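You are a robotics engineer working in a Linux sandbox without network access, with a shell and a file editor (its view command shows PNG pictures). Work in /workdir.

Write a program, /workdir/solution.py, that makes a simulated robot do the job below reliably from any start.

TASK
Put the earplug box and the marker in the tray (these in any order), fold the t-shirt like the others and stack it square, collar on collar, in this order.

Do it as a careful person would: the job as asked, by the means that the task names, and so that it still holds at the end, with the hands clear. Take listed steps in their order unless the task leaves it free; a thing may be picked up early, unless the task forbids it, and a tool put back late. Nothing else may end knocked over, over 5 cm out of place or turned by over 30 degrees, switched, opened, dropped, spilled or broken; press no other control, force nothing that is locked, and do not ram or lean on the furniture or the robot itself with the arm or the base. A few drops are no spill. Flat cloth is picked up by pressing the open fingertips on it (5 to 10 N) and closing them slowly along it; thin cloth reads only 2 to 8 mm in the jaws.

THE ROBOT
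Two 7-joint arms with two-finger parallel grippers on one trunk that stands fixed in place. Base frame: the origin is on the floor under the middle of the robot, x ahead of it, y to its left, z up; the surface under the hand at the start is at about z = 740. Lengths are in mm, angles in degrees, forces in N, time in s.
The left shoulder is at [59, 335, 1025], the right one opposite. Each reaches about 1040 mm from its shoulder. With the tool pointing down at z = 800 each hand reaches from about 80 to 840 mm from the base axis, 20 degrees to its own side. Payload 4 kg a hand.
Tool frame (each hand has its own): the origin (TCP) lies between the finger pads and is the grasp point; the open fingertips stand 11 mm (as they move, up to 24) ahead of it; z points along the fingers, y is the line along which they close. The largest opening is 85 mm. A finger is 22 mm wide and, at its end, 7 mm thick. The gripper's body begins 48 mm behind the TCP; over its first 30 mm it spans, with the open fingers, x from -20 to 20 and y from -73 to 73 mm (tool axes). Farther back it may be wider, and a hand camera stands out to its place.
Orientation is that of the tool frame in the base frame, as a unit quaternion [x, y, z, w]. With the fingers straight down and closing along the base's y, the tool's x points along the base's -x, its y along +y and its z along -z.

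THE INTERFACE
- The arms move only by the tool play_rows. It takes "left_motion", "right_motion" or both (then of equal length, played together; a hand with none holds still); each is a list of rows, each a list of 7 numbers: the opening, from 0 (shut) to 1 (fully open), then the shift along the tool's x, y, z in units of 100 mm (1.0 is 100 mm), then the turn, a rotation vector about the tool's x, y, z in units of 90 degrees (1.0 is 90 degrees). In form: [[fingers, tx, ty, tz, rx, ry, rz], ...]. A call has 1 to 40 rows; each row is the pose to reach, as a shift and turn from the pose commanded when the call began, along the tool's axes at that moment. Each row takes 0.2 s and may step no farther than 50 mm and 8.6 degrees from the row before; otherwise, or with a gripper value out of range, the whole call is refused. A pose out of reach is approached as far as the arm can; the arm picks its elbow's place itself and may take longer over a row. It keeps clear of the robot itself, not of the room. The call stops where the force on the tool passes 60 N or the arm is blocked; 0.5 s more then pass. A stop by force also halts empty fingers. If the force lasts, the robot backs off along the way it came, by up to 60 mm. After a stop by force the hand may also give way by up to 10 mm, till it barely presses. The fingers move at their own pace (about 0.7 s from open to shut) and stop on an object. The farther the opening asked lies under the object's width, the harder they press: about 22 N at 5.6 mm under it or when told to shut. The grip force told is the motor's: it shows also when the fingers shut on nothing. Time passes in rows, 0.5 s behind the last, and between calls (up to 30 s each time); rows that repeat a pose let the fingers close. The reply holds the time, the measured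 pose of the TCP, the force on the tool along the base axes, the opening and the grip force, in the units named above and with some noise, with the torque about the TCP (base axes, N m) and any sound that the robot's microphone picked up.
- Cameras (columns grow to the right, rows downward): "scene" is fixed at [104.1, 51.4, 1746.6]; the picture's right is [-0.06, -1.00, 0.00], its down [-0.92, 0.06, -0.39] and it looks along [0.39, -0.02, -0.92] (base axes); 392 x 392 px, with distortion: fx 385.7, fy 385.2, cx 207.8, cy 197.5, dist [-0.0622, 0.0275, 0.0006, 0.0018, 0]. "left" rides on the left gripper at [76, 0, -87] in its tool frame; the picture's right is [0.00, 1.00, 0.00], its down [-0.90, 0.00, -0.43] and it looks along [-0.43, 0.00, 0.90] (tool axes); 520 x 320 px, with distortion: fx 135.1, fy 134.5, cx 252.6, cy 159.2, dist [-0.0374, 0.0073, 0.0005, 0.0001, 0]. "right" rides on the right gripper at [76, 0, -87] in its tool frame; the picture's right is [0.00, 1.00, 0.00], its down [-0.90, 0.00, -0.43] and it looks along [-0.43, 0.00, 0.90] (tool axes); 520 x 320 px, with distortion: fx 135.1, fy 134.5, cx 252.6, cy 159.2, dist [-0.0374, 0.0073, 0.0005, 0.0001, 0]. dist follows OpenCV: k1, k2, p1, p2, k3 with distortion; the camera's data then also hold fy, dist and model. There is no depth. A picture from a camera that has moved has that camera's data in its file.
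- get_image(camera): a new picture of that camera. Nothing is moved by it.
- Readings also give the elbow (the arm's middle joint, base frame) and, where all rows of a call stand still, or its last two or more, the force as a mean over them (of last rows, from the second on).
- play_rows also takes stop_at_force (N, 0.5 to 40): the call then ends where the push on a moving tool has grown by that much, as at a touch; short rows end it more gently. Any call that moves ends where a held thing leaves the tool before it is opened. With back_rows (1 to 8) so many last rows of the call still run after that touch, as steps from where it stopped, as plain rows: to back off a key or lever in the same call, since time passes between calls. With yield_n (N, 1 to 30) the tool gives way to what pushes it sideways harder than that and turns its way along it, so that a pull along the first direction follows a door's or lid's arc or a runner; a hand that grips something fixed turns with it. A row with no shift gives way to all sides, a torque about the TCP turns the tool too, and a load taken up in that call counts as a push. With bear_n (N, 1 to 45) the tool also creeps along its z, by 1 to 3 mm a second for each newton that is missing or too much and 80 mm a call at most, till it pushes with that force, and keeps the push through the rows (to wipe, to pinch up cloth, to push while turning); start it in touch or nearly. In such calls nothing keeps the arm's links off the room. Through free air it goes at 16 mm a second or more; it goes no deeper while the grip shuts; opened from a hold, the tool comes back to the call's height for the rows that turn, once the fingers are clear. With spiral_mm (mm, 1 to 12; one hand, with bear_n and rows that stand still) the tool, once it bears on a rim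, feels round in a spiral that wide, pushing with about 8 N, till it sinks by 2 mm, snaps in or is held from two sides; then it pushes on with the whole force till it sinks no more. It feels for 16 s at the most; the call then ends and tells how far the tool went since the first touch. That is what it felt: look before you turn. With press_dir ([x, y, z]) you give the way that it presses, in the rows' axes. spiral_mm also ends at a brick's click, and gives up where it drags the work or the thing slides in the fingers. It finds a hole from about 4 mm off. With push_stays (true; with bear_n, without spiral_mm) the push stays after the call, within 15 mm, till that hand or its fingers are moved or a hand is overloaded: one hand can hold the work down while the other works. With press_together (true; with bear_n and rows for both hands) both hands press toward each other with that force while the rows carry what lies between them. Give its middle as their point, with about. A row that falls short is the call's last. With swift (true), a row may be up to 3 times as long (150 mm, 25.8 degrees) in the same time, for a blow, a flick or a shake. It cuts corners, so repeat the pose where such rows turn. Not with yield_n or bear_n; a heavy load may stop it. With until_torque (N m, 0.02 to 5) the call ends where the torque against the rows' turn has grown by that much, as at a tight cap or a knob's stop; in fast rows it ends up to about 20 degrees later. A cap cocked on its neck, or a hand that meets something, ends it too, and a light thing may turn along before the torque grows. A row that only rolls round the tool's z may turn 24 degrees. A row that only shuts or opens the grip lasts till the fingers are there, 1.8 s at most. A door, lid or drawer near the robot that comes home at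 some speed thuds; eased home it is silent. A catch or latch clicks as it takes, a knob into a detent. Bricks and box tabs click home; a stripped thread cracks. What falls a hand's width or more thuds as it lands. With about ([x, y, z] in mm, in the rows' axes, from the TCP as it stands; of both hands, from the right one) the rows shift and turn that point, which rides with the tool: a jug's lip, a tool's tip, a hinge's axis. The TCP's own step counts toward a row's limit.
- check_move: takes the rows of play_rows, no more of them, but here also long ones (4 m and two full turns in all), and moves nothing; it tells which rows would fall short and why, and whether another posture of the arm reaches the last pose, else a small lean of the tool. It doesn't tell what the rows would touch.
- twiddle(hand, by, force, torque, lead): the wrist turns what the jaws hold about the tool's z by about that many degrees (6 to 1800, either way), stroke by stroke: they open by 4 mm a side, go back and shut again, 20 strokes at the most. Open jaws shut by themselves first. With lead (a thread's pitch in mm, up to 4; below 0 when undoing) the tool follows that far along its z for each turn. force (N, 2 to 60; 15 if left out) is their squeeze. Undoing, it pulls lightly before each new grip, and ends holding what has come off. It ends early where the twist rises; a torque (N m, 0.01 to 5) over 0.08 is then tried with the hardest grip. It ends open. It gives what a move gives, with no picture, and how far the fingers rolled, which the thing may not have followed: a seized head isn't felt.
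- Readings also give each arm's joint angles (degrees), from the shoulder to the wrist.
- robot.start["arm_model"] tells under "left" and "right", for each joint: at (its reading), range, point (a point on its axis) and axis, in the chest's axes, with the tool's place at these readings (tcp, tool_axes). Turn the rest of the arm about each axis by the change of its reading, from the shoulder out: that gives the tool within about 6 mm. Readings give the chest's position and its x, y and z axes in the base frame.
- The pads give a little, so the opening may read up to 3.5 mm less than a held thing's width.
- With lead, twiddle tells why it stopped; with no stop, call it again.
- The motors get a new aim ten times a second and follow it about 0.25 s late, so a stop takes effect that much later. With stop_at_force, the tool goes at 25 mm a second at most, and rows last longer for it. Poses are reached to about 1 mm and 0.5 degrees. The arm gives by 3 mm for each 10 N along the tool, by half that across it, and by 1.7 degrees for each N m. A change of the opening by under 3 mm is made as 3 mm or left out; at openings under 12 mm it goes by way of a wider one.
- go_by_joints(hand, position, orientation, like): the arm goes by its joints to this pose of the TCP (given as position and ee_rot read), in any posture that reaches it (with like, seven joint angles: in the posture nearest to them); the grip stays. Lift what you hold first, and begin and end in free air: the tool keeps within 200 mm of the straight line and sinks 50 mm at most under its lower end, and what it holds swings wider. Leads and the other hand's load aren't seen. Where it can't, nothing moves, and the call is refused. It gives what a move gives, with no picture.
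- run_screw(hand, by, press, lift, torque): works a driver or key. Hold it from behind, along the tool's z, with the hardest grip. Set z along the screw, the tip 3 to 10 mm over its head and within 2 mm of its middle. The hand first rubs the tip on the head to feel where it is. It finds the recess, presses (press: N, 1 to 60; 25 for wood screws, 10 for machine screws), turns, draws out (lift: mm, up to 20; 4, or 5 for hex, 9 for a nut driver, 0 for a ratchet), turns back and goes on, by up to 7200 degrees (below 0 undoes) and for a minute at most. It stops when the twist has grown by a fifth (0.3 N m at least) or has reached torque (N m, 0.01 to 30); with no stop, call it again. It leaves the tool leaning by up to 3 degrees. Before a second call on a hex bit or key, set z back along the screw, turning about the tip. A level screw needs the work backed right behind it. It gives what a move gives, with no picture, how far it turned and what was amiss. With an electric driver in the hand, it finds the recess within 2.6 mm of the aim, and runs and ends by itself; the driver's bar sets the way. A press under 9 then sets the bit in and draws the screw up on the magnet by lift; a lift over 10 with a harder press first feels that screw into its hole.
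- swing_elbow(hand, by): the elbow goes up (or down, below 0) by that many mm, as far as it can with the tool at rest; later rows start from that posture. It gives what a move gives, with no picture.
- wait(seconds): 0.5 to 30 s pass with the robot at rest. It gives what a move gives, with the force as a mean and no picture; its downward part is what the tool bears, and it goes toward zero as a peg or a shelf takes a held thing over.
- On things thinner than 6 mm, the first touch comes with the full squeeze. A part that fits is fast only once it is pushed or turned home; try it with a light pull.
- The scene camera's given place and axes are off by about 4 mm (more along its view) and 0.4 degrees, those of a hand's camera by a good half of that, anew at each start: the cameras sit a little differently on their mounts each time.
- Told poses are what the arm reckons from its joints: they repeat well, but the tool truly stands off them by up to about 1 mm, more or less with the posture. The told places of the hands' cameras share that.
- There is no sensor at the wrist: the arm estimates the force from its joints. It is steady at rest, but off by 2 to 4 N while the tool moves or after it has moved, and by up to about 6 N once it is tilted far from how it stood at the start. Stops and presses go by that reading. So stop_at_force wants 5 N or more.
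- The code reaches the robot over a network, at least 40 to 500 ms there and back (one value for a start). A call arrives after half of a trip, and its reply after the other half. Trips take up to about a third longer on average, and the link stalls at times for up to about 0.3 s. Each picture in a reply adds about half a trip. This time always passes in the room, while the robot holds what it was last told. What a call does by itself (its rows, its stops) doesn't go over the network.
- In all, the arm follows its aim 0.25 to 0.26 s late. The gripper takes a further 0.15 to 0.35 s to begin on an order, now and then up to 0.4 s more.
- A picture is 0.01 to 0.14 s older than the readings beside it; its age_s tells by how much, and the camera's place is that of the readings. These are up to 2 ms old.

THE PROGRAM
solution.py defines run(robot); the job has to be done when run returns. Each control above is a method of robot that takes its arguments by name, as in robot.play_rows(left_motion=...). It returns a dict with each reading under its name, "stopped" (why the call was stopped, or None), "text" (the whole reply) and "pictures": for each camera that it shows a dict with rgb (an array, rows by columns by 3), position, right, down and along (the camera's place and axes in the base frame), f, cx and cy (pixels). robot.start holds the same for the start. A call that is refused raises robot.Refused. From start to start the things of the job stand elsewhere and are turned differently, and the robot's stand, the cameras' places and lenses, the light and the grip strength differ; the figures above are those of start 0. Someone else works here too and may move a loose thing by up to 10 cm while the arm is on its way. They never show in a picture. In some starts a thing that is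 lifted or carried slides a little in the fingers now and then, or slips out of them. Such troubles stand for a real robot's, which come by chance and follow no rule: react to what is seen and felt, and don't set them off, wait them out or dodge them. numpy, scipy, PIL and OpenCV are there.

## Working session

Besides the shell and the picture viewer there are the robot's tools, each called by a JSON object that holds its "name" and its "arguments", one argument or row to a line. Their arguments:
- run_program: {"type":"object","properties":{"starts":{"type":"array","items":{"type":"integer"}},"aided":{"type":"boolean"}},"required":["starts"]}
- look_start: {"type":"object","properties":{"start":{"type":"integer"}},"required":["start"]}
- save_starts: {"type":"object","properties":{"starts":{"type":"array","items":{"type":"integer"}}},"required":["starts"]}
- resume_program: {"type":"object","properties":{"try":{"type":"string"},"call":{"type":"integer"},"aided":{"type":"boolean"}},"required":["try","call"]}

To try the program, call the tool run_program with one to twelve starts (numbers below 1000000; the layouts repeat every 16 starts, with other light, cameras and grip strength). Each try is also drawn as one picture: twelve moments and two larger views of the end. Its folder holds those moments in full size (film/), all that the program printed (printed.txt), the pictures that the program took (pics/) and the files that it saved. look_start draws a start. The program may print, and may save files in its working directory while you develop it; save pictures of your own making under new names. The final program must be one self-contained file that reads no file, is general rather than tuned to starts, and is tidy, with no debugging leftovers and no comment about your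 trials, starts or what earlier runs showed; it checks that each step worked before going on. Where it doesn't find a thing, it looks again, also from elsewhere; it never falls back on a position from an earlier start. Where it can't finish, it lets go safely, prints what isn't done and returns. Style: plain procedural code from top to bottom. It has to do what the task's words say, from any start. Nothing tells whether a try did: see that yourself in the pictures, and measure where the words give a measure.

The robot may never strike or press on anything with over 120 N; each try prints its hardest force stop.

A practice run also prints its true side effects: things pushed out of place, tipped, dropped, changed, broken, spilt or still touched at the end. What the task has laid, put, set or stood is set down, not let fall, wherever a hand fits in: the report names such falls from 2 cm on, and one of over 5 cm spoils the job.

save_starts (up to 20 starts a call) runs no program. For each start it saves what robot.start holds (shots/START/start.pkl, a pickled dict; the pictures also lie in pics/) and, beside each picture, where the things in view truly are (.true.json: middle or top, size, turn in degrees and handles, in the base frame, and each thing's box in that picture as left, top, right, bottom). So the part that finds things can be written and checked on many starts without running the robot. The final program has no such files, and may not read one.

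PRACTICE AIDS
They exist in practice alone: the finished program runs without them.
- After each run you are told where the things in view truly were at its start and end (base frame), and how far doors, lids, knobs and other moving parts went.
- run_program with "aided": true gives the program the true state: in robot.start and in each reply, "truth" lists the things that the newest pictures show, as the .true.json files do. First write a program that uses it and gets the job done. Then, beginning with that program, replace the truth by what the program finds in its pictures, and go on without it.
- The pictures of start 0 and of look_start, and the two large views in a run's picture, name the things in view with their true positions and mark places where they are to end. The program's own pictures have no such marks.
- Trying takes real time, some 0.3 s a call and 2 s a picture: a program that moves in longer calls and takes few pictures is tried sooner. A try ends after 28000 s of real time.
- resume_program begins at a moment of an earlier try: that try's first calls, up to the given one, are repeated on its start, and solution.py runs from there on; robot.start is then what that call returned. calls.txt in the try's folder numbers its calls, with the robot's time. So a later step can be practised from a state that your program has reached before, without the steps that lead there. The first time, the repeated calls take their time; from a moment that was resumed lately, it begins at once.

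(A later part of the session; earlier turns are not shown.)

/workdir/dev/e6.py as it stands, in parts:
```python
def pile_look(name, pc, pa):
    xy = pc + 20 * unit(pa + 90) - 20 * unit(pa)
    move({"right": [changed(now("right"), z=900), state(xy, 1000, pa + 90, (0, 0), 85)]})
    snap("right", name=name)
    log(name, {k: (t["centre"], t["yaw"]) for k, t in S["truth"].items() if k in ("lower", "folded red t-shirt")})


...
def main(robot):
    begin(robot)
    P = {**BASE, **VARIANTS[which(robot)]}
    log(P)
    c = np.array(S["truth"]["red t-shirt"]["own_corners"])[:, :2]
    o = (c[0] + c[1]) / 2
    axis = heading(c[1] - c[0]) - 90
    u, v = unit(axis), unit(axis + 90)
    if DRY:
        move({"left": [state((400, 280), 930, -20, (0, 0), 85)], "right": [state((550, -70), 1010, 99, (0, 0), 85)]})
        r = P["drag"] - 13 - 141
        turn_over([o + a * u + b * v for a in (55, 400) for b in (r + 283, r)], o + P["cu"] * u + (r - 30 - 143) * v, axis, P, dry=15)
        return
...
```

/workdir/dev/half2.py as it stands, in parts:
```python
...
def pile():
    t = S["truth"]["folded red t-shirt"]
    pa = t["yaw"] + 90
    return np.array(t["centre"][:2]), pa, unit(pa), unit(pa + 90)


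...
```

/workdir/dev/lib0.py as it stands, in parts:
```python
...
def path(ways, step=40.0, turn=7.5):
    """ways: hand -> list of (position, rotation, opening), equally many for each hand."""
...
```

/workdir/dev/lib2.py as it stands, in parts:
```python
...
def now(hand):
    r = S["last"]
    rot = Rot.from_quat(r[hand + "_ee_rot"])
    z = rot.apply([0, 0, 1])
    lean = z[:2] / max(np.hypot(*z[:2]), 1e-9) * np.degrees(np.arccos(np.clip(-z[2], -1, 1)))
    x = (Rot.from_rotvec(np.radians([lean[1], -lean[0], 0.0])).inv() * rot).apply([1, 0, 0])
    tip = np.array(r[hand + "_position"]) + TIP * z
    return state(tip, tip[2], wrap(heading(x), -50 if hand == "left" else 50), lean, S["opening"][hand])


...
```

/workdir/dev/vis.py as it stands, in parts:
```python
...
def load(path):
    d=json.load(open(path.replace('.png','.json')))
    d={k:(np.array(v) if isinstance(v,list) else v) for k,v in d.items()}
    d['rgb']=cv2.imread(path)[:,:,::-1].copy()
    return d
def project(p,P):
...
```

{"name": "run_program", "arguments": {
  "starts": [0,2,4,6,8,11,12,13,14,15],
  "aided": true
}}

```text
start 0: the program ran to its end; ended at 22 s after 16 calls; force stops 0; side effects: none; picture: runs/011_start0/film.png
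truly, at the start (base frame, mm): earplug box middle [374.0, 43.0, 751.0], turned -43.0 degrees; tray inside top [455.0, 256.0, 744.0], turned -96.0 degrees; marker middle [580.0, 36.0, 749.0], turned 4.0 degrees; red t-shirt middle [744.0, -223.0, 742.0], its own corners (two of the hem, then the upper outer ends) [[420.0, -526.0, 742.0], [342.0, -35.0, 742.0], [867.0, 163.0, 741.0], [980.0, -552.0, 741.0]], the middle of its top edge [1053.0, -174.0, 742.0], 100% lying open; tray middle [455.0, 256.0, 755.0], turned -96.0 degrees
truly, at the end (base frame, mm): earplug box middle [374.0, 43.0, 751.0], turned -43.0 degrees; tray inside top [455.0, 256.0, 744.0], turned -96.0 degrees; marker middle [580.0, 36.0, 749.0], turned 4.0 degrees; red t-shirt middle [744.0, -223.0, 742.0], its own corners (two of the hem, then the upper outer ends) [[420.0, -526.0, 742.0], [342.0, -35.0, 742.0], [867.0, 163.0, 741.0], [980.0, -552.0, 741.0]], the middle of its top edge [1053.0, -174.0, 742.0], 100% lying open; tray middle [455.0, 256.0, 755.0], turned -96.0 degrees

start 2: the program ran to its end; ended at 24 s after 16 calls; force stops 0; side effects: none; picture: runs/011_start2/film.png
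truly, at the start (base frame, mm): earplug box middle [350.0, 156.0, 751.0], turned -76.0 degrees; tray inside top [485.0, 351.0, 744.0], turned -103.0 degrees; marker middle [520.0, 222.0, 749.0], turned 3.0 degrees; red t-shirt middle [694.0, -173.0, 742.0], its own corners (two of the hem, then the upper outer ends) [[370.0, -476.0, 742.0], [292.0, 16.0, 742.0], [816.0, 213.0, 741.0], [931.0, -501.0, 741.0]], the middle of its top edge [1003.0, -123.0, 742.0], 100% lying open; tray middle [485.0, 351.0, 755.0], turned -103.0 degrees
truly, at the end (base frame, mm): earplug box middle [350.0, 156.0, 751.0], turned -76.0 degrees; tray inside top [485.0, 351.0, 744.0], turned -103.0 degrees; marker middle [520.0, 222.0, 749.0], turned 3.0 degrees; red t-shirt middle [694.0, -173.0, 742.0], its own corners (two of the hem, then the upper outer ends) [[370.0, -476.0, 742.0], [292.0, 16.0, 742.0], [816.0, 213.0, 741.0], [931.0, -501.0, 741.0]], the middle of its top edge [1003.0, -123.0, 742.0], 100% lying open; tray middle [485.0, 351.0, 755.0], turned -103.0 degrees

start 4: the program ran to its end; ended at 20 s after 16 calls; force stops 0; side effects: none; picture: runs/011_start4/film.png
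truly, at the start (base frame, mm): earplug box middle [444.0, 25.0, 751.0], turned -87.0 degrees; tray inside top [465.0, 273.0, 744.0], turned -63.0 degrees; marker middle [548.0, 89.0, 749.0], turned -6.0 degrees; red t-shirt middle [694.0, -223.0, 742.0], its own corners (two of the hem, then the upper outer ends) [[370.0, -526.0, 742.0], [292.0, -34.0, 742.0], [816.0, 163.0, 741.0], [931.0, -551.0, 741.0]], the middle of its top edge [1003.0, -173.0, 742.0], 100% lying open; tray middle [465.0, 273.0, 755.0], turned -63.0 degrees
truly, at the end (base frame, mm): earplug box middle [444.0, 25.0, 751.0], turned -87.0 degrees; tray inside top [465.0, 273.0, 744.0], turned -63.0 degrees; marker middle [548.0, 89.0, 749.0], turned -6.0 degrees; red t-shirt middle [694.0, -223.0, 742.0], its own corners (two of the hem, then the upper outer ends) [[370.0, -526.0, 742.0], [292.0, -34.0, 742.0], [816.0, 163.0, 741.0], [931.0, -551.0, 741.0]], the middle of its top edge [1003.0, -173.0, 742.0], 100% lying open; tray middle [465.0, 273.0, 755.0], turned -63.0 degrees

start 6: the program ran to its end; ended at 22 s after 16 calls; force stops 0; side effects: none; picture: runs/011_start6/film.png
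truly, at the start (base frame, mm): earplug box middle [352.0, 100.0, 751.0], turned -91.0 degrees; tray inside top [386.0, 297.0, 744.0], turned -77.0 degrees; marker middle [457.0, 96.0, 749.0], turned -16.0 degrees; red t-shirt middle [694.0, -173.0, 742.0], its own corners (two of the hem, then the upper outer ends) [[370.0, -476.0, 742.0], [292.0, 15.0, 742.0], [817.0, 213.0, 741.0], [930.0, -502.0, 741.0]], the middle of its top edge [1003.0, -124.0, 742.0], 100% lying open; tray middle [386.0, 297.0, 755.0], turned -77.0 degrees
truly, at the end (base frame, mm): earplug box middle [352.0, 100.0, 751.0], turned -91.0 degrees; tray inside top [386.0, 297.0, 744.0], turned -77.0 degrees; marker middle [457.0, 96.0, 749.0], turned -16.0 degrees; red t-shirt middle [694.0, -173.0, 742.0], its own corners (two of the hem, then the upper outer ends) [[370.0, -476.0, 742.0], [292.0, 15.0, 742.0], [817.0, 213.0, 741.0], [930.0, -502.0, 741.0]], the middle of its top edge [1003.0, -124.0, 742.0], 100% lying open; tray middle [386.0, 297.0, 755.0], turned -77.0 degrees

start 8: the program ran to its end; ended at 24 s after 16 calls; force stops 0; side effects: none; picture: runs/011_start8/film.png
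truly, at the start (base frame, mm): earplug box middle [340.0, 40.0, 751.0], turned -85.0 degrees; tray inside top [385.0, 252.0, 744.0], turned -96.0 degrees; marker middle [449.0, 105.0, 749.0], turned -28.0 degrees; red t-shirt middle [694.0, -223.0, 742.0], its own corners (two of the hem, then the upper outer ends) [[370.0, -526.0, 742.0], [292.0, -35.0, 742.0], [817.0, 163.0, 741.0], [930.0, -552.0, 741.0]], the middle of its top edge [1003.0, -174.0, 742.0], 100% lying open; tray middle [385.0, 252.0, 755.0], turned -96.0 degrees
truly, at the end (base frame, mm): earplug box middle [340.0, 40.0, 751.0], turned -85.0 degrees; tray inside top [385.0, 252.0, 744.0], turned -96.0 degrees; marker middle [449.0, 105.0, 749.0], turned -28.0 degrees; red t-shirt middle [694.0, -223.0, 742.0], its own corners (two of the hem, then the upper outer ends) [[370.0, -526.0, 742.0], [292.0, -35.0, 742.0], [817.0, 163.0, 741.0], [930.0, -552.0, 741.0]], the middle of its top edge [1003.0, -174.0, 742.0], 100% lying open; tray middle [385.0, 252.0, 755.0], turned -96.0 degrees

start 11: the program ran to its end; ended at 21 s after 16 calls; force stops 0; side effects: none; picture: runs/011_start11/film.png
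truly, at the start (base frame, mm): earplug box middle [385.0, 140.0, 751.0], turned -76.0 degrees; tray inside top [433.0, 269.0, 744.0], turned -68.0 degrees; marker middle [485.0, 64.0, 749.0], turned -8.0 degrees; red t-shirt middle [694.0, -223.0, 742.0], its own corners (two of the hem, then the upper outer ends) [[370.0, -526.0, 742.0], [292.0, -35.0, 742.0], [817.0, 163.0, 741.0], [930.0, -552.0, 741.0]], the middle of its top edge [1003.0, -174.0, 742.0], 100% lying open; tray middle [433.0, 269.0, 755.0], turned -68.0 degrees
truly, at the end (base frame, mm): earplug box middle [385.0, 140.0, 751.0], turned -76.0 degrees; tray inside top [433.0, 269.0, 744.0], turned -68.0 degrees; marker middle [485.0, 64.0, 749.0], turned -8.0 degrees; red t-shirt middle [694.0, -223.0, 742.0], its own corners (two of the hem, then the upper outer ends) [[370.0, -526.0, 742.0], [292.0, -35.0, 742.0], [817.0, 163.0, 741.0], [930.0, -552.0, 741.0]], the middle of its top edge [1003.0, -174.0, 742.0], 100% lying open; tray middle [433.0, 269.0, 755.0], turned -68.0 degrees

start 12: the program ran to its end; ended at 22 s after 16 calls; force stops 0; side effects: none; picture: runs/011_start12/film.png
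truly, at the start (base frame, mm): earplug box middle [346.0, 16.0, 751.0], turned -36.0 degrees; tray inside top [421.0, 264.0, 744.0], turned -73.0 degrees; marker middle [546.0, 116.0, 749.0], turned 9.0 degrees; red t-shirt middle [694.0, -223.0, 742.0], its own corners (two of the hem, then the upper outer ends) [[370.0, -526.0, 742.0], [292.0, -34.0, 742.0], [816.0, 163.0, 741.0], [931.0, -551.0, 741.0]], the middle of its top edge [1003.0, -173.0, 742.0], 100% lying open; tray middle [421.0, 264.0, 755.0], turned -73.0 degrees
truly, at the end (base frame, mm): earplug box middle [346.0, 16.0, 751.0], turned -36.0 degrees; tray inside top [421.0, 264.0, 744.0], turned -73.0 degrees; marker middle [546.0, 116.0, 749.0], turned 9.0 degrees; red t-shirt middle [694.0, -223.0, 742.0], its own corners (two of the hem, then the upper outer ends) [[370.0, -526.0, 742.0], [292.0, -34.0, 742.0], [816.0, 163.0, 741.0], [931.0, -551.0, 741.0]], the middle of its top edge [1003.0, -173.0, 742.0], 100% lying open; tray middle [421.0, 264.0, 755.0], turned -73.0 degrees

start 13: the program ran to its end; ended at 21 s after 16 calls; force stops 0; side effects: none; picture: runs/011_start13/film.png
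truly, at the start (base frame, mm): earplug box middle [373.0, 141.0, 751.0], turned -89.0 degrees; tray inside top [438.0, 282.0, 744.0], turned -61.0 degrees; marker middle [540.0, 50.0, 749.0], turned 16.0 degrees; red t-shirt middle [694.0, -223.0, 742.0], its own corners (two of the hem, then the upper outer ends) [[370.0, -526.0, 742.0], [292.0, -34.0, 742.0], [816.0, 163.0, 741.0], [931.0, -551.0, 741.0]], the middle of its top edge [1003.0, -173.0, 742.0], 100% lying open; tray middle [438.0, 282.0, 755.0], turned -61.0 degrees
truly, at the end (base frame, mm): earplug box middle [373.0, 141.0, 751.0], turned -89.0 degrees; tray inside top [438.0, 282.0, 744.0], turned -61.0 degrees; marker middle [540.0, 50.0, 749.0], turned 16.0 degrees; red t-shirt middle [694.0, -223.0, 742.0], its own corners (two of the hem, then the upper outer ends) [[370.0, -526.0, 742.0], [292.0, -34.0, 742.0], [816.0, 163.0, 741.0], [931.0, -551.0, 741.0]], the middle of its top edge [1003.0, -173.0, 742.0], 100% lying open; tray middle [438.0, 282.0, 755.0], turned -61.0 degrees

start 14: the program ran to its end; ended at 27 s after 16 calls; force stops 0; side effects: none; picture: runs/011_start14/film.png
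truly, at the start (base frame, mm): earplug box middle [389.0, 124.0, 751.0], turned -33.0 degrees; tray inside top [451.0, 271.0, 744.0], turned -92.0 degrees; marker middle [528.0, 104.0, 749.0], turned 11.0 degrees; red t-shirt middle [694.0, -223.0, 742.0], its own corners (two of the hem, then the upper outer ends) [[370.0, -526.0, 742.0], [292.0, -35.0, 742.0], [817.0, 163.0, 741.0], [930.0, -552.0, 741.0]], the middle of its top edge [1003.0, -174.0, 742.0], 100% lying open; tray middle [451.0, 271.0, 755.0], turned -92.0 degrees
truly, at the end (base frame, mm): earplug box middle [389.0, 124.0, 751.0], turned -33.0 degrees; tray inside top [451.0, 271.0, 744.0], turned -92.0 degrees; marker middle [528.0, 104.0, 749.0], turned 11.0 degrees; red t-shirt middle [694.0, -223.0, 742.0], its own corners (two of the hem, then the upper outer ends) [[370.0, -526.0, 742.0], [292.0, -35.0, 742.0], [817.0, 163.0, 741.0], [930.0, -552.0, 741.0]], the middle of its top edge [1003.0, -174.0, 742.0], 100% lying open; tray middle [451.0, 271.0, 755.0], turned -92.0 degrees

start 15: the program ran to its end; ended at 24 s after 16 calls; force stops 0; side effects: none; picture: runs/011_start15/film.png
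truly, at the start (base frame, mm): earplug box middle [362.0, 144.0, 751.0], turned -46.0 degrees; tray inside top [405.0, 270.0, 744.0], turned -106.0 degrees; marker middle [475.0, 45.0, 749.0], turned -6.0 degrees; red t-shirt middle [694.0, -223.0, 742.0], its own corners (two of the hem, then the upper outer ends) [[370.0, -526.0, 742.0], [292.0, -34.0, 742.0], [816.0, 163.0, 741.0], [931.0, -551.0, 741.0]], the middle of its top edge [1003.0, -173.0, 742.0], 100% lying open; tray middle [405.0, 270.0, 755.0], turned -106.0 degrees
truly, at the end (base frame, mm): earplug box middle [362.0, 144.0, 751.0], turned -46.0 degrees; tray inside top [405.0, 270.0, 744.0], turned -106.0 degrees; marker middle [475.0, 45.0, 749.0], turned -6.0 degrees; red t-shirt middle [694.0, -223.0, 742.0], its own corners (two of the hem, then the upper outer ends) [[370.0, -526.0, 742.0], [292.0, -34.0, 742.0], [816.0, 163.0, 741.0], [931.0, -551.0, 741.0]], the middle of its top edge [1003.0, -173.0, 742.0], 100% lying open; tray middle [405.0, 270.0, 755.0], turned -106.0 degrees
```

```bash
cd /workdir; grep '!!' runs/010_*/log.txt | cut -c1-200 | head -5; python3 dev/show.py 010_start12 3 things_left pile_right box_left marker_left tray_left shirtr_right shirtl_right hem_right cuff_left
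```

```text
grep: runs/010_*/log.txt: No such file or directory
Traceback (most recent call last):
  File "/workdir/dev/show.py", line 4, in <module>
    run=glob.glob('/workdir/runs/'+sys.argv[1])[0]; cols=int(sys.argv[2]); ims=[]
        ~~~~~~~~~~~~~~~~~~~~~~~~~~~~~~~~~~~~~~~^^^
IndexError: list index out of range
```

View /tmp/s.png

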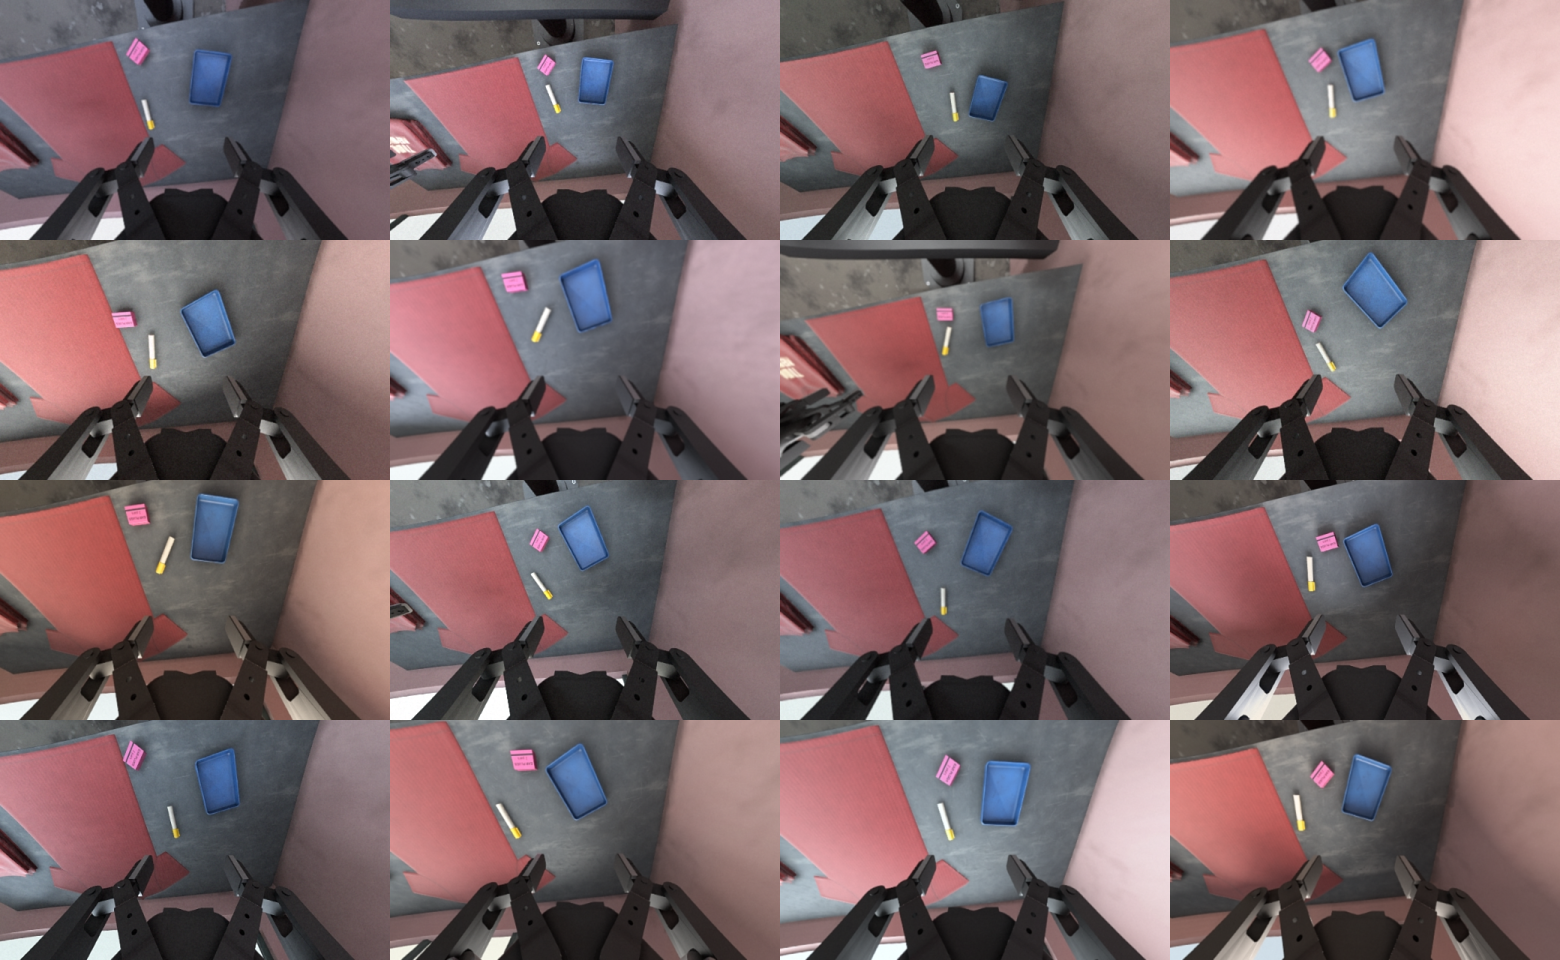

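```bash
cd /workdir; grep '!!' runs/011_*/log.txt | cut -c1-200 | head -5; python3 dev/show.py 011_start12 3 things_left pile_right box_left marker_left tray_left shirtr_right shirtl_right hem_right cuff_left; python3 - <<'E'
import sys; sys.path.insert(0,'/workdir/dev')
from vis import *
import glob
def at(p,P):
    u,v=project(p,np.array(P,float)); 
    return p['rgb'][int(round(float(v))),int(round(float(u)))].astype(float)
rows={}
for i in list(range(16))+[17,33,49,65,81,97,113,129,145,161,177]:
    p=load(f'shots/{i}/pics/000_left.png'); T={t['name']:t for t in json.load(open(f'shots/{i}/pics/000_left.true.json'))['things']}
    m=T['marker']; d=np.array([np.cos(np.radians(m['yaw'])),np.sin(np.radians(m['yaw'])),0])
    for k,P in dict(shirt=[450,-150,742],box=np.array(T['earplug box']['centre'])+[0,0,11],tray=T['tray inside']['top'],cap=m['centre']+48*d+[0,0,5],body=m['centre']-20*d+[0,0,5],table=[620,330,740],wall=[450,650,800]).items():
        rows.setdefault(k,[]).append(at(p,P))
for k,v in rows.items():
    v=np.array(v); print(k,'R',v[:,0].min(),v[:,0].max(),'G/R',np.round(np.percentile(v[:,1]/v[:,0],[0,10,50,90,100]),2),'B/R',np.round(np.percentile(v[:,2]/v[:,0],[0,10,50,90,100]),2),'B/G',np.round(np.percentile(v[:,2]/v[:,1],[0,50,100]),2))
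E
```

```text
shirt R 139.0 250.0 G/R [0.49 0.52 0.55 0.58 0.59] B/R [0.45 0.52 0.57 0.6  0.62] B/G [0.91 1.01 1.12]
box R 212.0 255.0 G/R [0.5  0.53 0.59 0.65 0.8 ] B/R [0.69 0.73 0.82 0.88 1.  ] B/G [1.24 1.38 1.5 ]
tray R 64.0 111.0 G/R [1.34 1.38 1.44 1.52 1.61] B/R [1.81 1.97 2.07 2.32 2.45] B/G [1.36 1.45 1.59]
cap R 195.0 255.0 G/R [0.81 0.84 0.96 1.   1.02] B/R [0.2  0.26 0.45 0.72 0.77] B/G [0.24 0.46 0.77]
body R 189.0 255.0 G/R [0.94 0.97 0.99 1.01 1.03] B/R [0.84 0.91 0.96 1.01 1.02] B/G [0.89 0.97 1.02]
table R 57.0 133.0 G/R [0.93 0.96 1.01 1.06 1.07] B/R [0.85 0.95 1.04 1.14 1.19] B/G [0.91 1.03 1.12]
wall R 107.0 250.0 G/R [0.76 0.77 0.82 0.86 0.91] B/R [0.68 0.73 0.8  0.88 0.93] B/G [0.9  0.98 1.06]
```

View /tmp/s.png

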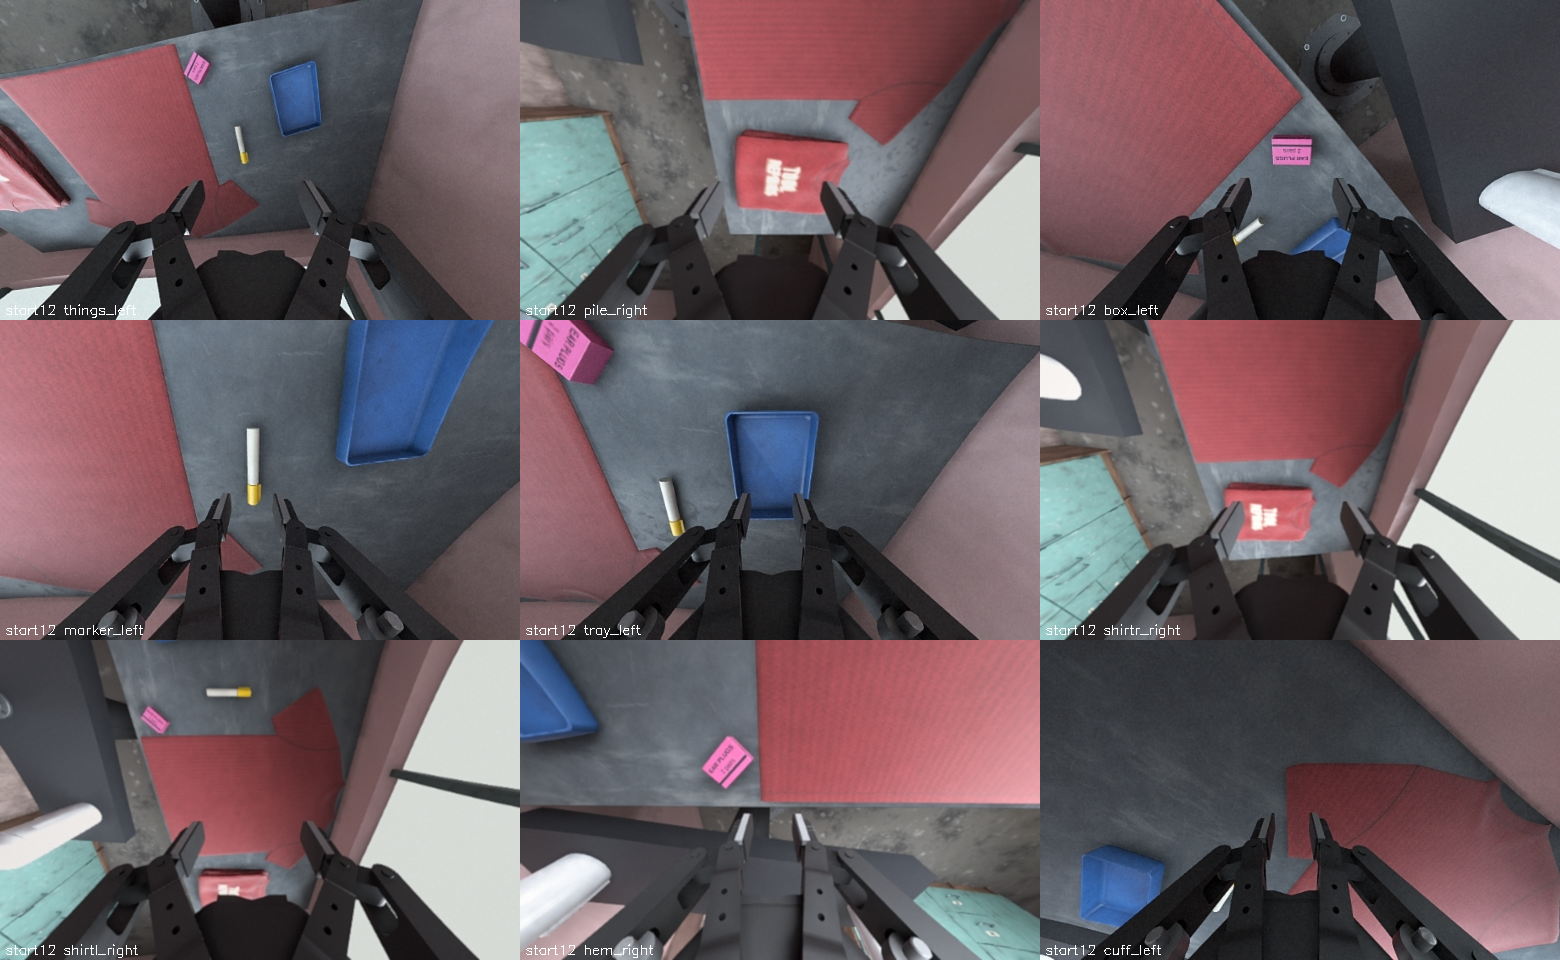

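```bash
cd /workdir; cat > dev/p_head.py <<'E'
"""Puts the earplug box and the marker in the tray, then folds the t-shirt and stacks it on the pile.

Lengths are in mm and angles in degrees, in the base frame. In a garment's own frame, u runs from the hem
to the collar and v to the left.
"""
import cv2
import numpy as np
from scipy.optimize import minimize
from scipy.spatial.transform import Rotation as Rot

HANDS = ("left", "right")
SHOULDER = {"left": np.array([59.0, 335.0, 1025.0]), "right": np.array([59.0, -335.0, 1025.0])}
UPPER_ARM, FOREARM = 420.8, 314.4
TIP = 23.0  # shut fingertips ahead of the TCP
WRIST = 309.5 + TIP  # wrist centre behind the shut fingertips
TABLE = 740.0

HEM, CUFF_LOW, CUFF_TOP, NECK = 249.0, np.array([395.0, 302.0]), np.array([526.0, 385.0]), 700.0
SHIRT_SIDE = [(0, HEM), (420, HEM), CUFF_LOW, CUFF_TOP, (645, 210), (NECK, 75), (680, 30)]
FOLDED_SIDE = [(0, 141), (673, 141), (NECK, 75), (680, 30)]
PILE_LENGTH, PILE_WIDTH, PILE_TOP = 364.0, 282.0, TABLE + 39


def rectangle(length, width):
    return np.array([(-1, -1), (1, -1), (1, 1), (-1, 1)]) * (length / 2, width / 2)


def garment(left, right):
    return np.array([(a, -b) for a, b in right] + [(a, b) for a, b in left[::-1]], float)


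# name: colour, outline, lowest and highest z of the outline, angle after which it looks the same
MODELS = {
    "earplug box": ("pink", rectangle(55, 40), TABLE, TABLE + 22, 180),
    "marker": ("bright", rectangle(120, 15), TABLE + 7, TABLE + 11, 180),
    "tray": ("blue", rectangle(160, 110), TABLE + 26, TABLE + 30, 180),
    "pile": ("red", rectangle(PILE_LENGTH, PILE_WIDTH), TABLE + 10, PILE_TOP - 8, 180),
    "flat shirt": ("red", garment(SHIRT_SIDE, SHIRT_SIDE), TABLE + 2, TABLE + 2, 360),
    "shirt with one side folded": ("red", garment(FOLDED_SIDE, SHIRT_SIDE), TABLE + 3, TABLE + 3, 360),
    "shirt with both sides folded": ("red", garment(FOLDED_SIDE, FOLDED_SIDE), TABLE + 6, TABLE + 6, 360),
    "folded shirt": ("red", rectangle(PILE_LENGTH - 10, PILE_WIDTH), TABLE + 10, TABLE + 10, 180),
}
S = {}  # the robot, its last reply and the openings last asked for


class GiveUp(Exception):
    pass


def unit(angle):
    return np.array([np.cos(np.radians(angle)), np.sin(np.radians(angle))])


def heading(vector):
    return float(np.degrees(np.arctan2(vector[1], vector[0])))


def wrap(angle, centre=0.0, period=360.0):
    return (angle - centre + period / 2) % period - period / 2 + centre


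def place(pose, points):
    """Points given as (u, v) in the frame pose = (x, y, heading), in the base frame."""
    return np.asarray(pose[:2]) + np.asarray(points) @ np.array([unit(pose[2]), unit(pose[2] + 90)])


def local(pose, points):
    return (np.asarray(points) - pose[:2]) @ np.array([unit(pose[2]), unit(pose[2] + 90)]).T

E
cat > dev/p_see.py <<'E'

# ---------------------------------------------------------------- seeing

def colours_at(picture, points, z):
    """The picture's colours at a grid of (x, y) points of height z, and which of these points it shows."""
    rays = np.dstack([points, np.full(points.shape[:2], z)]) - picture["position"]
    depth = rays @ picture["along"]
    x, y = rays @ picture["right"] / np.maximum(depth, 1), rays @ picture["down"] / np.maximum(depth, 1)
    k1, k2, p1, p2, k3 = picture["dist"]
    r2 = x * x + y * y
    gain = 1 + r2 * (k1 + r2 * (k2 + r2 * k3))
    column = picture["cx"] + picture["f"] * (x * gain + 2 * p1 * x * y + p2 * (r2 + 2 * x * x))
    row = picture["cy"] + picture["fy"] * (y * gain + p1 * (r2 + 2 * y * y) + 2 * p2 * x * y)
    rows, columns = picture["rgb"].shape[:2]
    shown = (depth > 1) & (r2 < 6) & (column > 0) & (column < columns - 1) & (row > 0) & (row < rows - 1)
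    aside, below = abs(column - picture["cx"]) - 0.56 * picture["opening"], row - picture["cy"]
    shown &= (below < 9 + 0.65 * np.maximum(aside - 24, 0)) | ((aside < -9) & (below < 75))  # the hand's own fingers
    image = cv2.GaussianBlur(picture["rgb"].astype(np.float32), (0, 0), 0.6)
    column, row = (np.where(shown, a, 0).astype(np.float32) for a in (column, row))
    return cv2.remap(image, column, row, cv2.INTER_LINEAR), shown


def likeness(rgb, colour, step):
    """From -1 (surely not this colour) to 1 (surely this colour)."""
    r, g, b = cv2.split(rgb)
    if colour == "red":
        margin = np.minimum(0.72 * r - g, 1.22 * g + 6 - b) / (0.1 * r + 3)
    elif colour == "pink":
        margin = np.minimum(0.84 * r - g, b - 1.19 * g) / (0.06 * r + 3)
    elif colour == "blue":
        margin = np.minimum(0.66 * b - r, 0.88 * b - g) / (0.1 * b + 3)
    else:
        around = cv2.medianBlur(g.astype(np.uint8), int(30 / step) * 2 + 1).astype(np.float32)
        margin = np.minimum(g - np.minimum(1.35 * around + 8, 225), np.minimum(g - 0.76 * r, 1.25 * r - b)) / 15
    return np.clip(margin, -1, 1)


def top_view(picture, colour, z, centre, half, step):
    """A map of the likeness around centre, rows along y and columns along x; 0 where nothing is seen."""
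    offsets = np.arange(-half, half, step)
    rgb, shown = colours_at(picture, np.dstack(np.meshgrid(offsets, offsets)) + centre, z)
    return likeness(rgb, colour, step) * shown, shown


def locate(picture, name, near, within):
    """The pose (x, y, heading) of the thing within that distance of near, or None."""
    colour, outline, low, high, period = MODELS[name]
    size = np.ptp(outline, axis=0).max()
    z, half, step = (low + high) / 2, within + size, 3.0 if colour == "red" else 1.5
    view, shown = top_view(picture, colour, z, near, half, step)
    corner, eye = np.asarray(near) - half, picture["position"]
    mask = np.zeros(view.shape, np.uint8)
    cv2.drawContours(mask, cv2.findContours((view > 0).astype(np.uint8), cv2.RETR_EXTERNAL, cv2.CHAIN_APPROX_NONE)[0], -1, 1, -1)
    view = np.where(cv2.erode(mask, np.ones((3, 3))) > 0, shown, view).astype(np.float32)
    sums = np.cumsum(view, axis=1) - view / 2

    def silhouette(pose):
        points = place(pose, outline)
        if high > low:
            points = np.vstack([eye[:2] + (points - eye[:2]) * (eye[2] - z) / (eye[2] - level) for level in (low, high)])
            points = cv2.convexHull(points.astype(np.float32), clockwise=False)[:, 0]
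        return (points - corner) / step

    def misfit(pose):
        a = silhouette(pose)
        sides = np.roll(a, -1, axis=0) - a
        samples = (a[:, None] + sides[:, None] * np.linspace(0.01, 0.99, 50)[:, None]).astype(np.float32)
        return -cv2.remap(sums, samples, None, cv2.INTER_LINEAR, borderMode=cv2.BORDER_REPLICATE).mean(axis=1) @ sides[:, 1]

    area = cv2.contourArea(outline.astype(np.float32)) / step ** 2
    _, labels, stats, middles = cv2.connectedComponentsWithStats(mask)
    best, best_match = None, 0.8 if colour == "red" else 0.62
    for k in range(1, len(stats)):
        middle = corner + middles[k] * step
        if not 0.35 * area < stats[k, cv2.CC_STAT_AREA] < 3 * area or np.linalg.norm(middle - near) > within:
            continue
        guesses = [np.r_[middle - place((0, 0, angle), outline.mean(axis=0)), angle] for angle in range(0, period, 10)]
        simplex = np.vstack([np.zeros(3), np.diag([size / 12, size / 12, 6])])
        fits = [minimize(misfit, g, method="Nelder-Mead", options=dict(initial_simplex=g + simplex, xatol=0.1, fatol=0.1)) for g in sorted(guesses, key=misfit)[:8]]
        pose = min(fits, key=lambda fit: fit.fun).x
        drawn = cv2.fillPoly(np.zeros_like(mask), [np.round(silhouette(pose)).astype(np.int32)], 1) > 0
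        about = cv2.dilate(drawn.astype(np.uint8), np.ones((21, 21))) > 0
        blob = (labels == k) & about
        match = (drawn & blob).sum() / max((drawn & shown | blob).sum(), 0.5 * drawn.sum(), 1)
        if match > best_match:
            best, best_match = np.r_[pose[:2], wrap(pose[2], 0, period)], match
    S["match"] = best_match
    return best


def edge(picture, pose, a, b, z=TABLE + 3, reach=30):
    """The cloth's edge near the line from a to b (in the frame pose, cloth on its left): its two ends, or None."""
    a, b = place(pose, [a, b])
    out = unit(heading(b - a) - 90)
    along, across = np.linspace(0, 1, 21), np.arange(-reach - 5.0, reach + 6.0)
    rgb, shown = colours_at(picture, a + along[:, None, None] * (b - a) + across[:, None] * out, z)
    red = likeness(rgb, "red", 1) * shown
    found = []
    for part, profile in zip(along, red):
        steps = [i for i in range(5, len(across) - 6) if (profile[i - 4:i + 1] > 0).all() and (profile[i + 1:i + 6] < 0).all()]
        if steps:
            i = min(steps, key=lambda i: abs(across[i]))
            found.append((part, across[i] + profile[i] / (profile[i] - profile[i + 1])))
    if len(found) < 7:
        return None
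    part, offset = np.array(found).T
    i, j = np.triu_indices(len(part), 3)
    slope = np.median((offset[j] - offset[i]) / (part[j] - part[i]))
    start = np.median(offset - slope * part)
    return np.array([a + start * out, b + (start + slope) * out])

E
cat > dev/t1.py <<'E'
import sys,glob,json,time,numpy as np
sys.path.insert(0,'/workdir/dev'); from vis import load
exec(open('/workdir/dev/p_head.py').read()+open('/workdir/dev/p_see.py').read())
def ld(r,n):
    p=load(f'{r}/{n}.png'); p['opening']=p['opening'][n.split('_')[-1]]; return p
def rep(k,v):
    bad=sum(x is None for x in v); v=np.array([x for x in v if x is not None]); print(k,'miss',bad,'mean',v.mean(0).round(1),'min',v.min(0).round(2),'max',v.max(0).round(1))
R={}
t0=time.time()
for r in sorted(glob.glob('/workdir/runs/011_*')):
    T=json.load(open(r+'/cuff_truth.json'))
    for pic,name,off in (('things_left','earplug box',0),('things_left','marker',0),('things_left','tray',90),('box_left','earplug box',0),('marker_left','marker',0),('tray_left','tray',90),('pile_right','pile',90),('shirtl_right','flat shirt',0),('shirtr_right','flat shirt',0)):
        if name=='flat shirt':
            c=np.array(T['red t-shirt']['own_corners'])[:,:2]; true=np.r_[(c[0]+c[1])/2,heading(c[1]-c[0])-90]
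        else:
            t=T[name if name!='pile' else 'folded red t-shirt']; true=np.r_[t['centre'][:2],t['yaw']+off]
        near,within=((480,100),400) if pic.startswith('things') else ((650,-250),400) if name=='flat shirt' else (true[:2]+20,120)
        p=locate(ld(r,pic),name,np.array(near,float),within)
        R.setdefault(pic+' '+name,[]).append(None if p is None else np.r_[p[:2]-true[:2],wrap(p[2]-true[2],0,MODELS[name][4]),S['match']])
    c=np.array(T['red t-shirt']['own_corners'])[:,:2]; true=np.r_[(c[0]+c[1])/2,heading(c[1]-c[0])-90]
    for pic,k,a,b in (('hem_right','side',(70,249),(5,249)),('hem_right','hem',(0,240),(0,160)),('cuff_left','cuff',CUFF_TOP-(6,4),CUFF_LOW+(20,12.7)),('cuff_left','top',(600,276),(532,376)),('shirtl_right','side',(370,249),(5,249))):
        e=edge(ld(r,pic),true,a,b); R.setdefault(pic+' '+k,[]).append(None if e is None else (local(true,e)-[a,b])@unit(heading(np.subtract(b,a))-90))
for k,v in R.items(): rep(k,v)
print(time.time()-t0)
E
python3 dev/t1.py
```

```text
things_left earplug box miss 0 mean [-2.6 -1.2 -0.4  0.9] min [-5.8  -4.39 -2.4   0.87] max [2.8 3.4 1.3 0.9]
things_left marker miss 0 mean [ 0.  -1.8  0.4  0.9] min [-2.22 -3.83 -0.1   0.81] max [4.5 3.3 0.9 0.9]
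things_left tray miss 0 mean [-2.8 -2.3 -0.2  1. ] min [-5.06 -5.3  -0.77  0.94] max [2.3 0.5 0.5 1. ]
box_left earplug box miss 0 mean [-0.8 -0.3 -0.2  0.9] min [-2.81 -3.3  -1.09  0.73] max [3.7 2.3 0.9 1. ]
marker_left marker miss 0 mean [ 1.1 -0.7  0.2  0.9] min [-1.06 -2.71 -0.66  0.87] max [4.7 3.4 0.9 0.9]
tray_left tray miss 0 mean [-1.8 -0.3  0.2  1. ] min [-3.48 -3.3  -0.58  0.95] max [2.3 1.5 0.7 1. ]
pile_right pile miss 2 mean [-3.   0.  -1.3  0.9] min [-12.78  -5.89  -1.8    0.94] max [ 1.9  3.2 -0.6  1. ]
shirtl_right flat shirt miss 6 mean [347.7  36.8  -2.3   0.9] min [  -5.31 -119.58 -152.16    0.8 ] max [775.7 263.5 143.5   1. ]
shirtr_right flat shirt miss 5 mean [297.8 253.6 -70.6   0.9] min [  -6.45   -4.41 -119.15    0.84] max [5.047e+02 4.259e+02 5.000e-01 1.000e+00]
hem_right side miss 0 mean [0.4 0.2] min [-3.44 -2.96] max [4.8 4.5]
hem_right hem miss 0 mean [1.7 2. ] min [0.39 0.87] max [5.1 5. ]
cuff_left cuff miss 0 mean [-4.4 -5.1] min [-6.38 -7.03] max [-2.4 -2.3]
cuff_left top miss 0 mean [4.2 8.1] min [2.03 5.85] max [ 6.7 10.5]
shirtl_right side miss 0 mean [1.2 0.5] min [-3.03 -3.58] max [4.5 2.9]
15.448790550231934
```

```bash
cd /workdir; ls; ls dev runs | head -120; wc -l dev/*.py
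```

```text
dev
pics
runs
shots
solution.py
start0
dev:
e1.py
e2.py
e3.py
e4.py
e5.py
e6.py
e7.py
fake.py
folds2.py
half2.py
kin.py
lib0.py
lib1.py
lib2.py
p_head.py
p_see.py
show.py
t1.py
vis.py

runs:
002_start1
003_start1
004_start0
004_start1
005_start1
005_start10
005_start3
005_start4
005_start5
005_start7
005_start8
005_start9
006_start1
006_start10
006_start3
006_start4
006_start5
006_start7
006_start8
006_start9
007_start1
007_start10
007_start11
007_start12
007_start3
007_start4
007_start5
007_start7
007_start8
007_start9
008_start1
008_start3
009_start1
009_start10
009_start12
009_start3
009_start4
009_start5
009_start7
009_start8
009_start9
011_start0
011_start11
011_start12
011_start13
011_start14
011_start15
011_start2
011_start4
011_start6
011_start8
   24 dev/e1.py
   71 dev/e2.py
  155 dev/e3.py
  249 dev/e4.py
  181 dev/e5.py
  135 dev/e6.py
   21 dev/e7.py
   28 dev/fake.py
   79 dev/folds2.py
   50 dev/half2.py
   38 dev/kin.py
   77 dev/lib0.py
  178 dev/lib1.py
  199 dev/lib2.py
   69 dev/p_head.py
  111 dev/p_see.py
   23 dev/show.py
   24 dev/t1.py
   27 dev/vis.py
 1739 total
```

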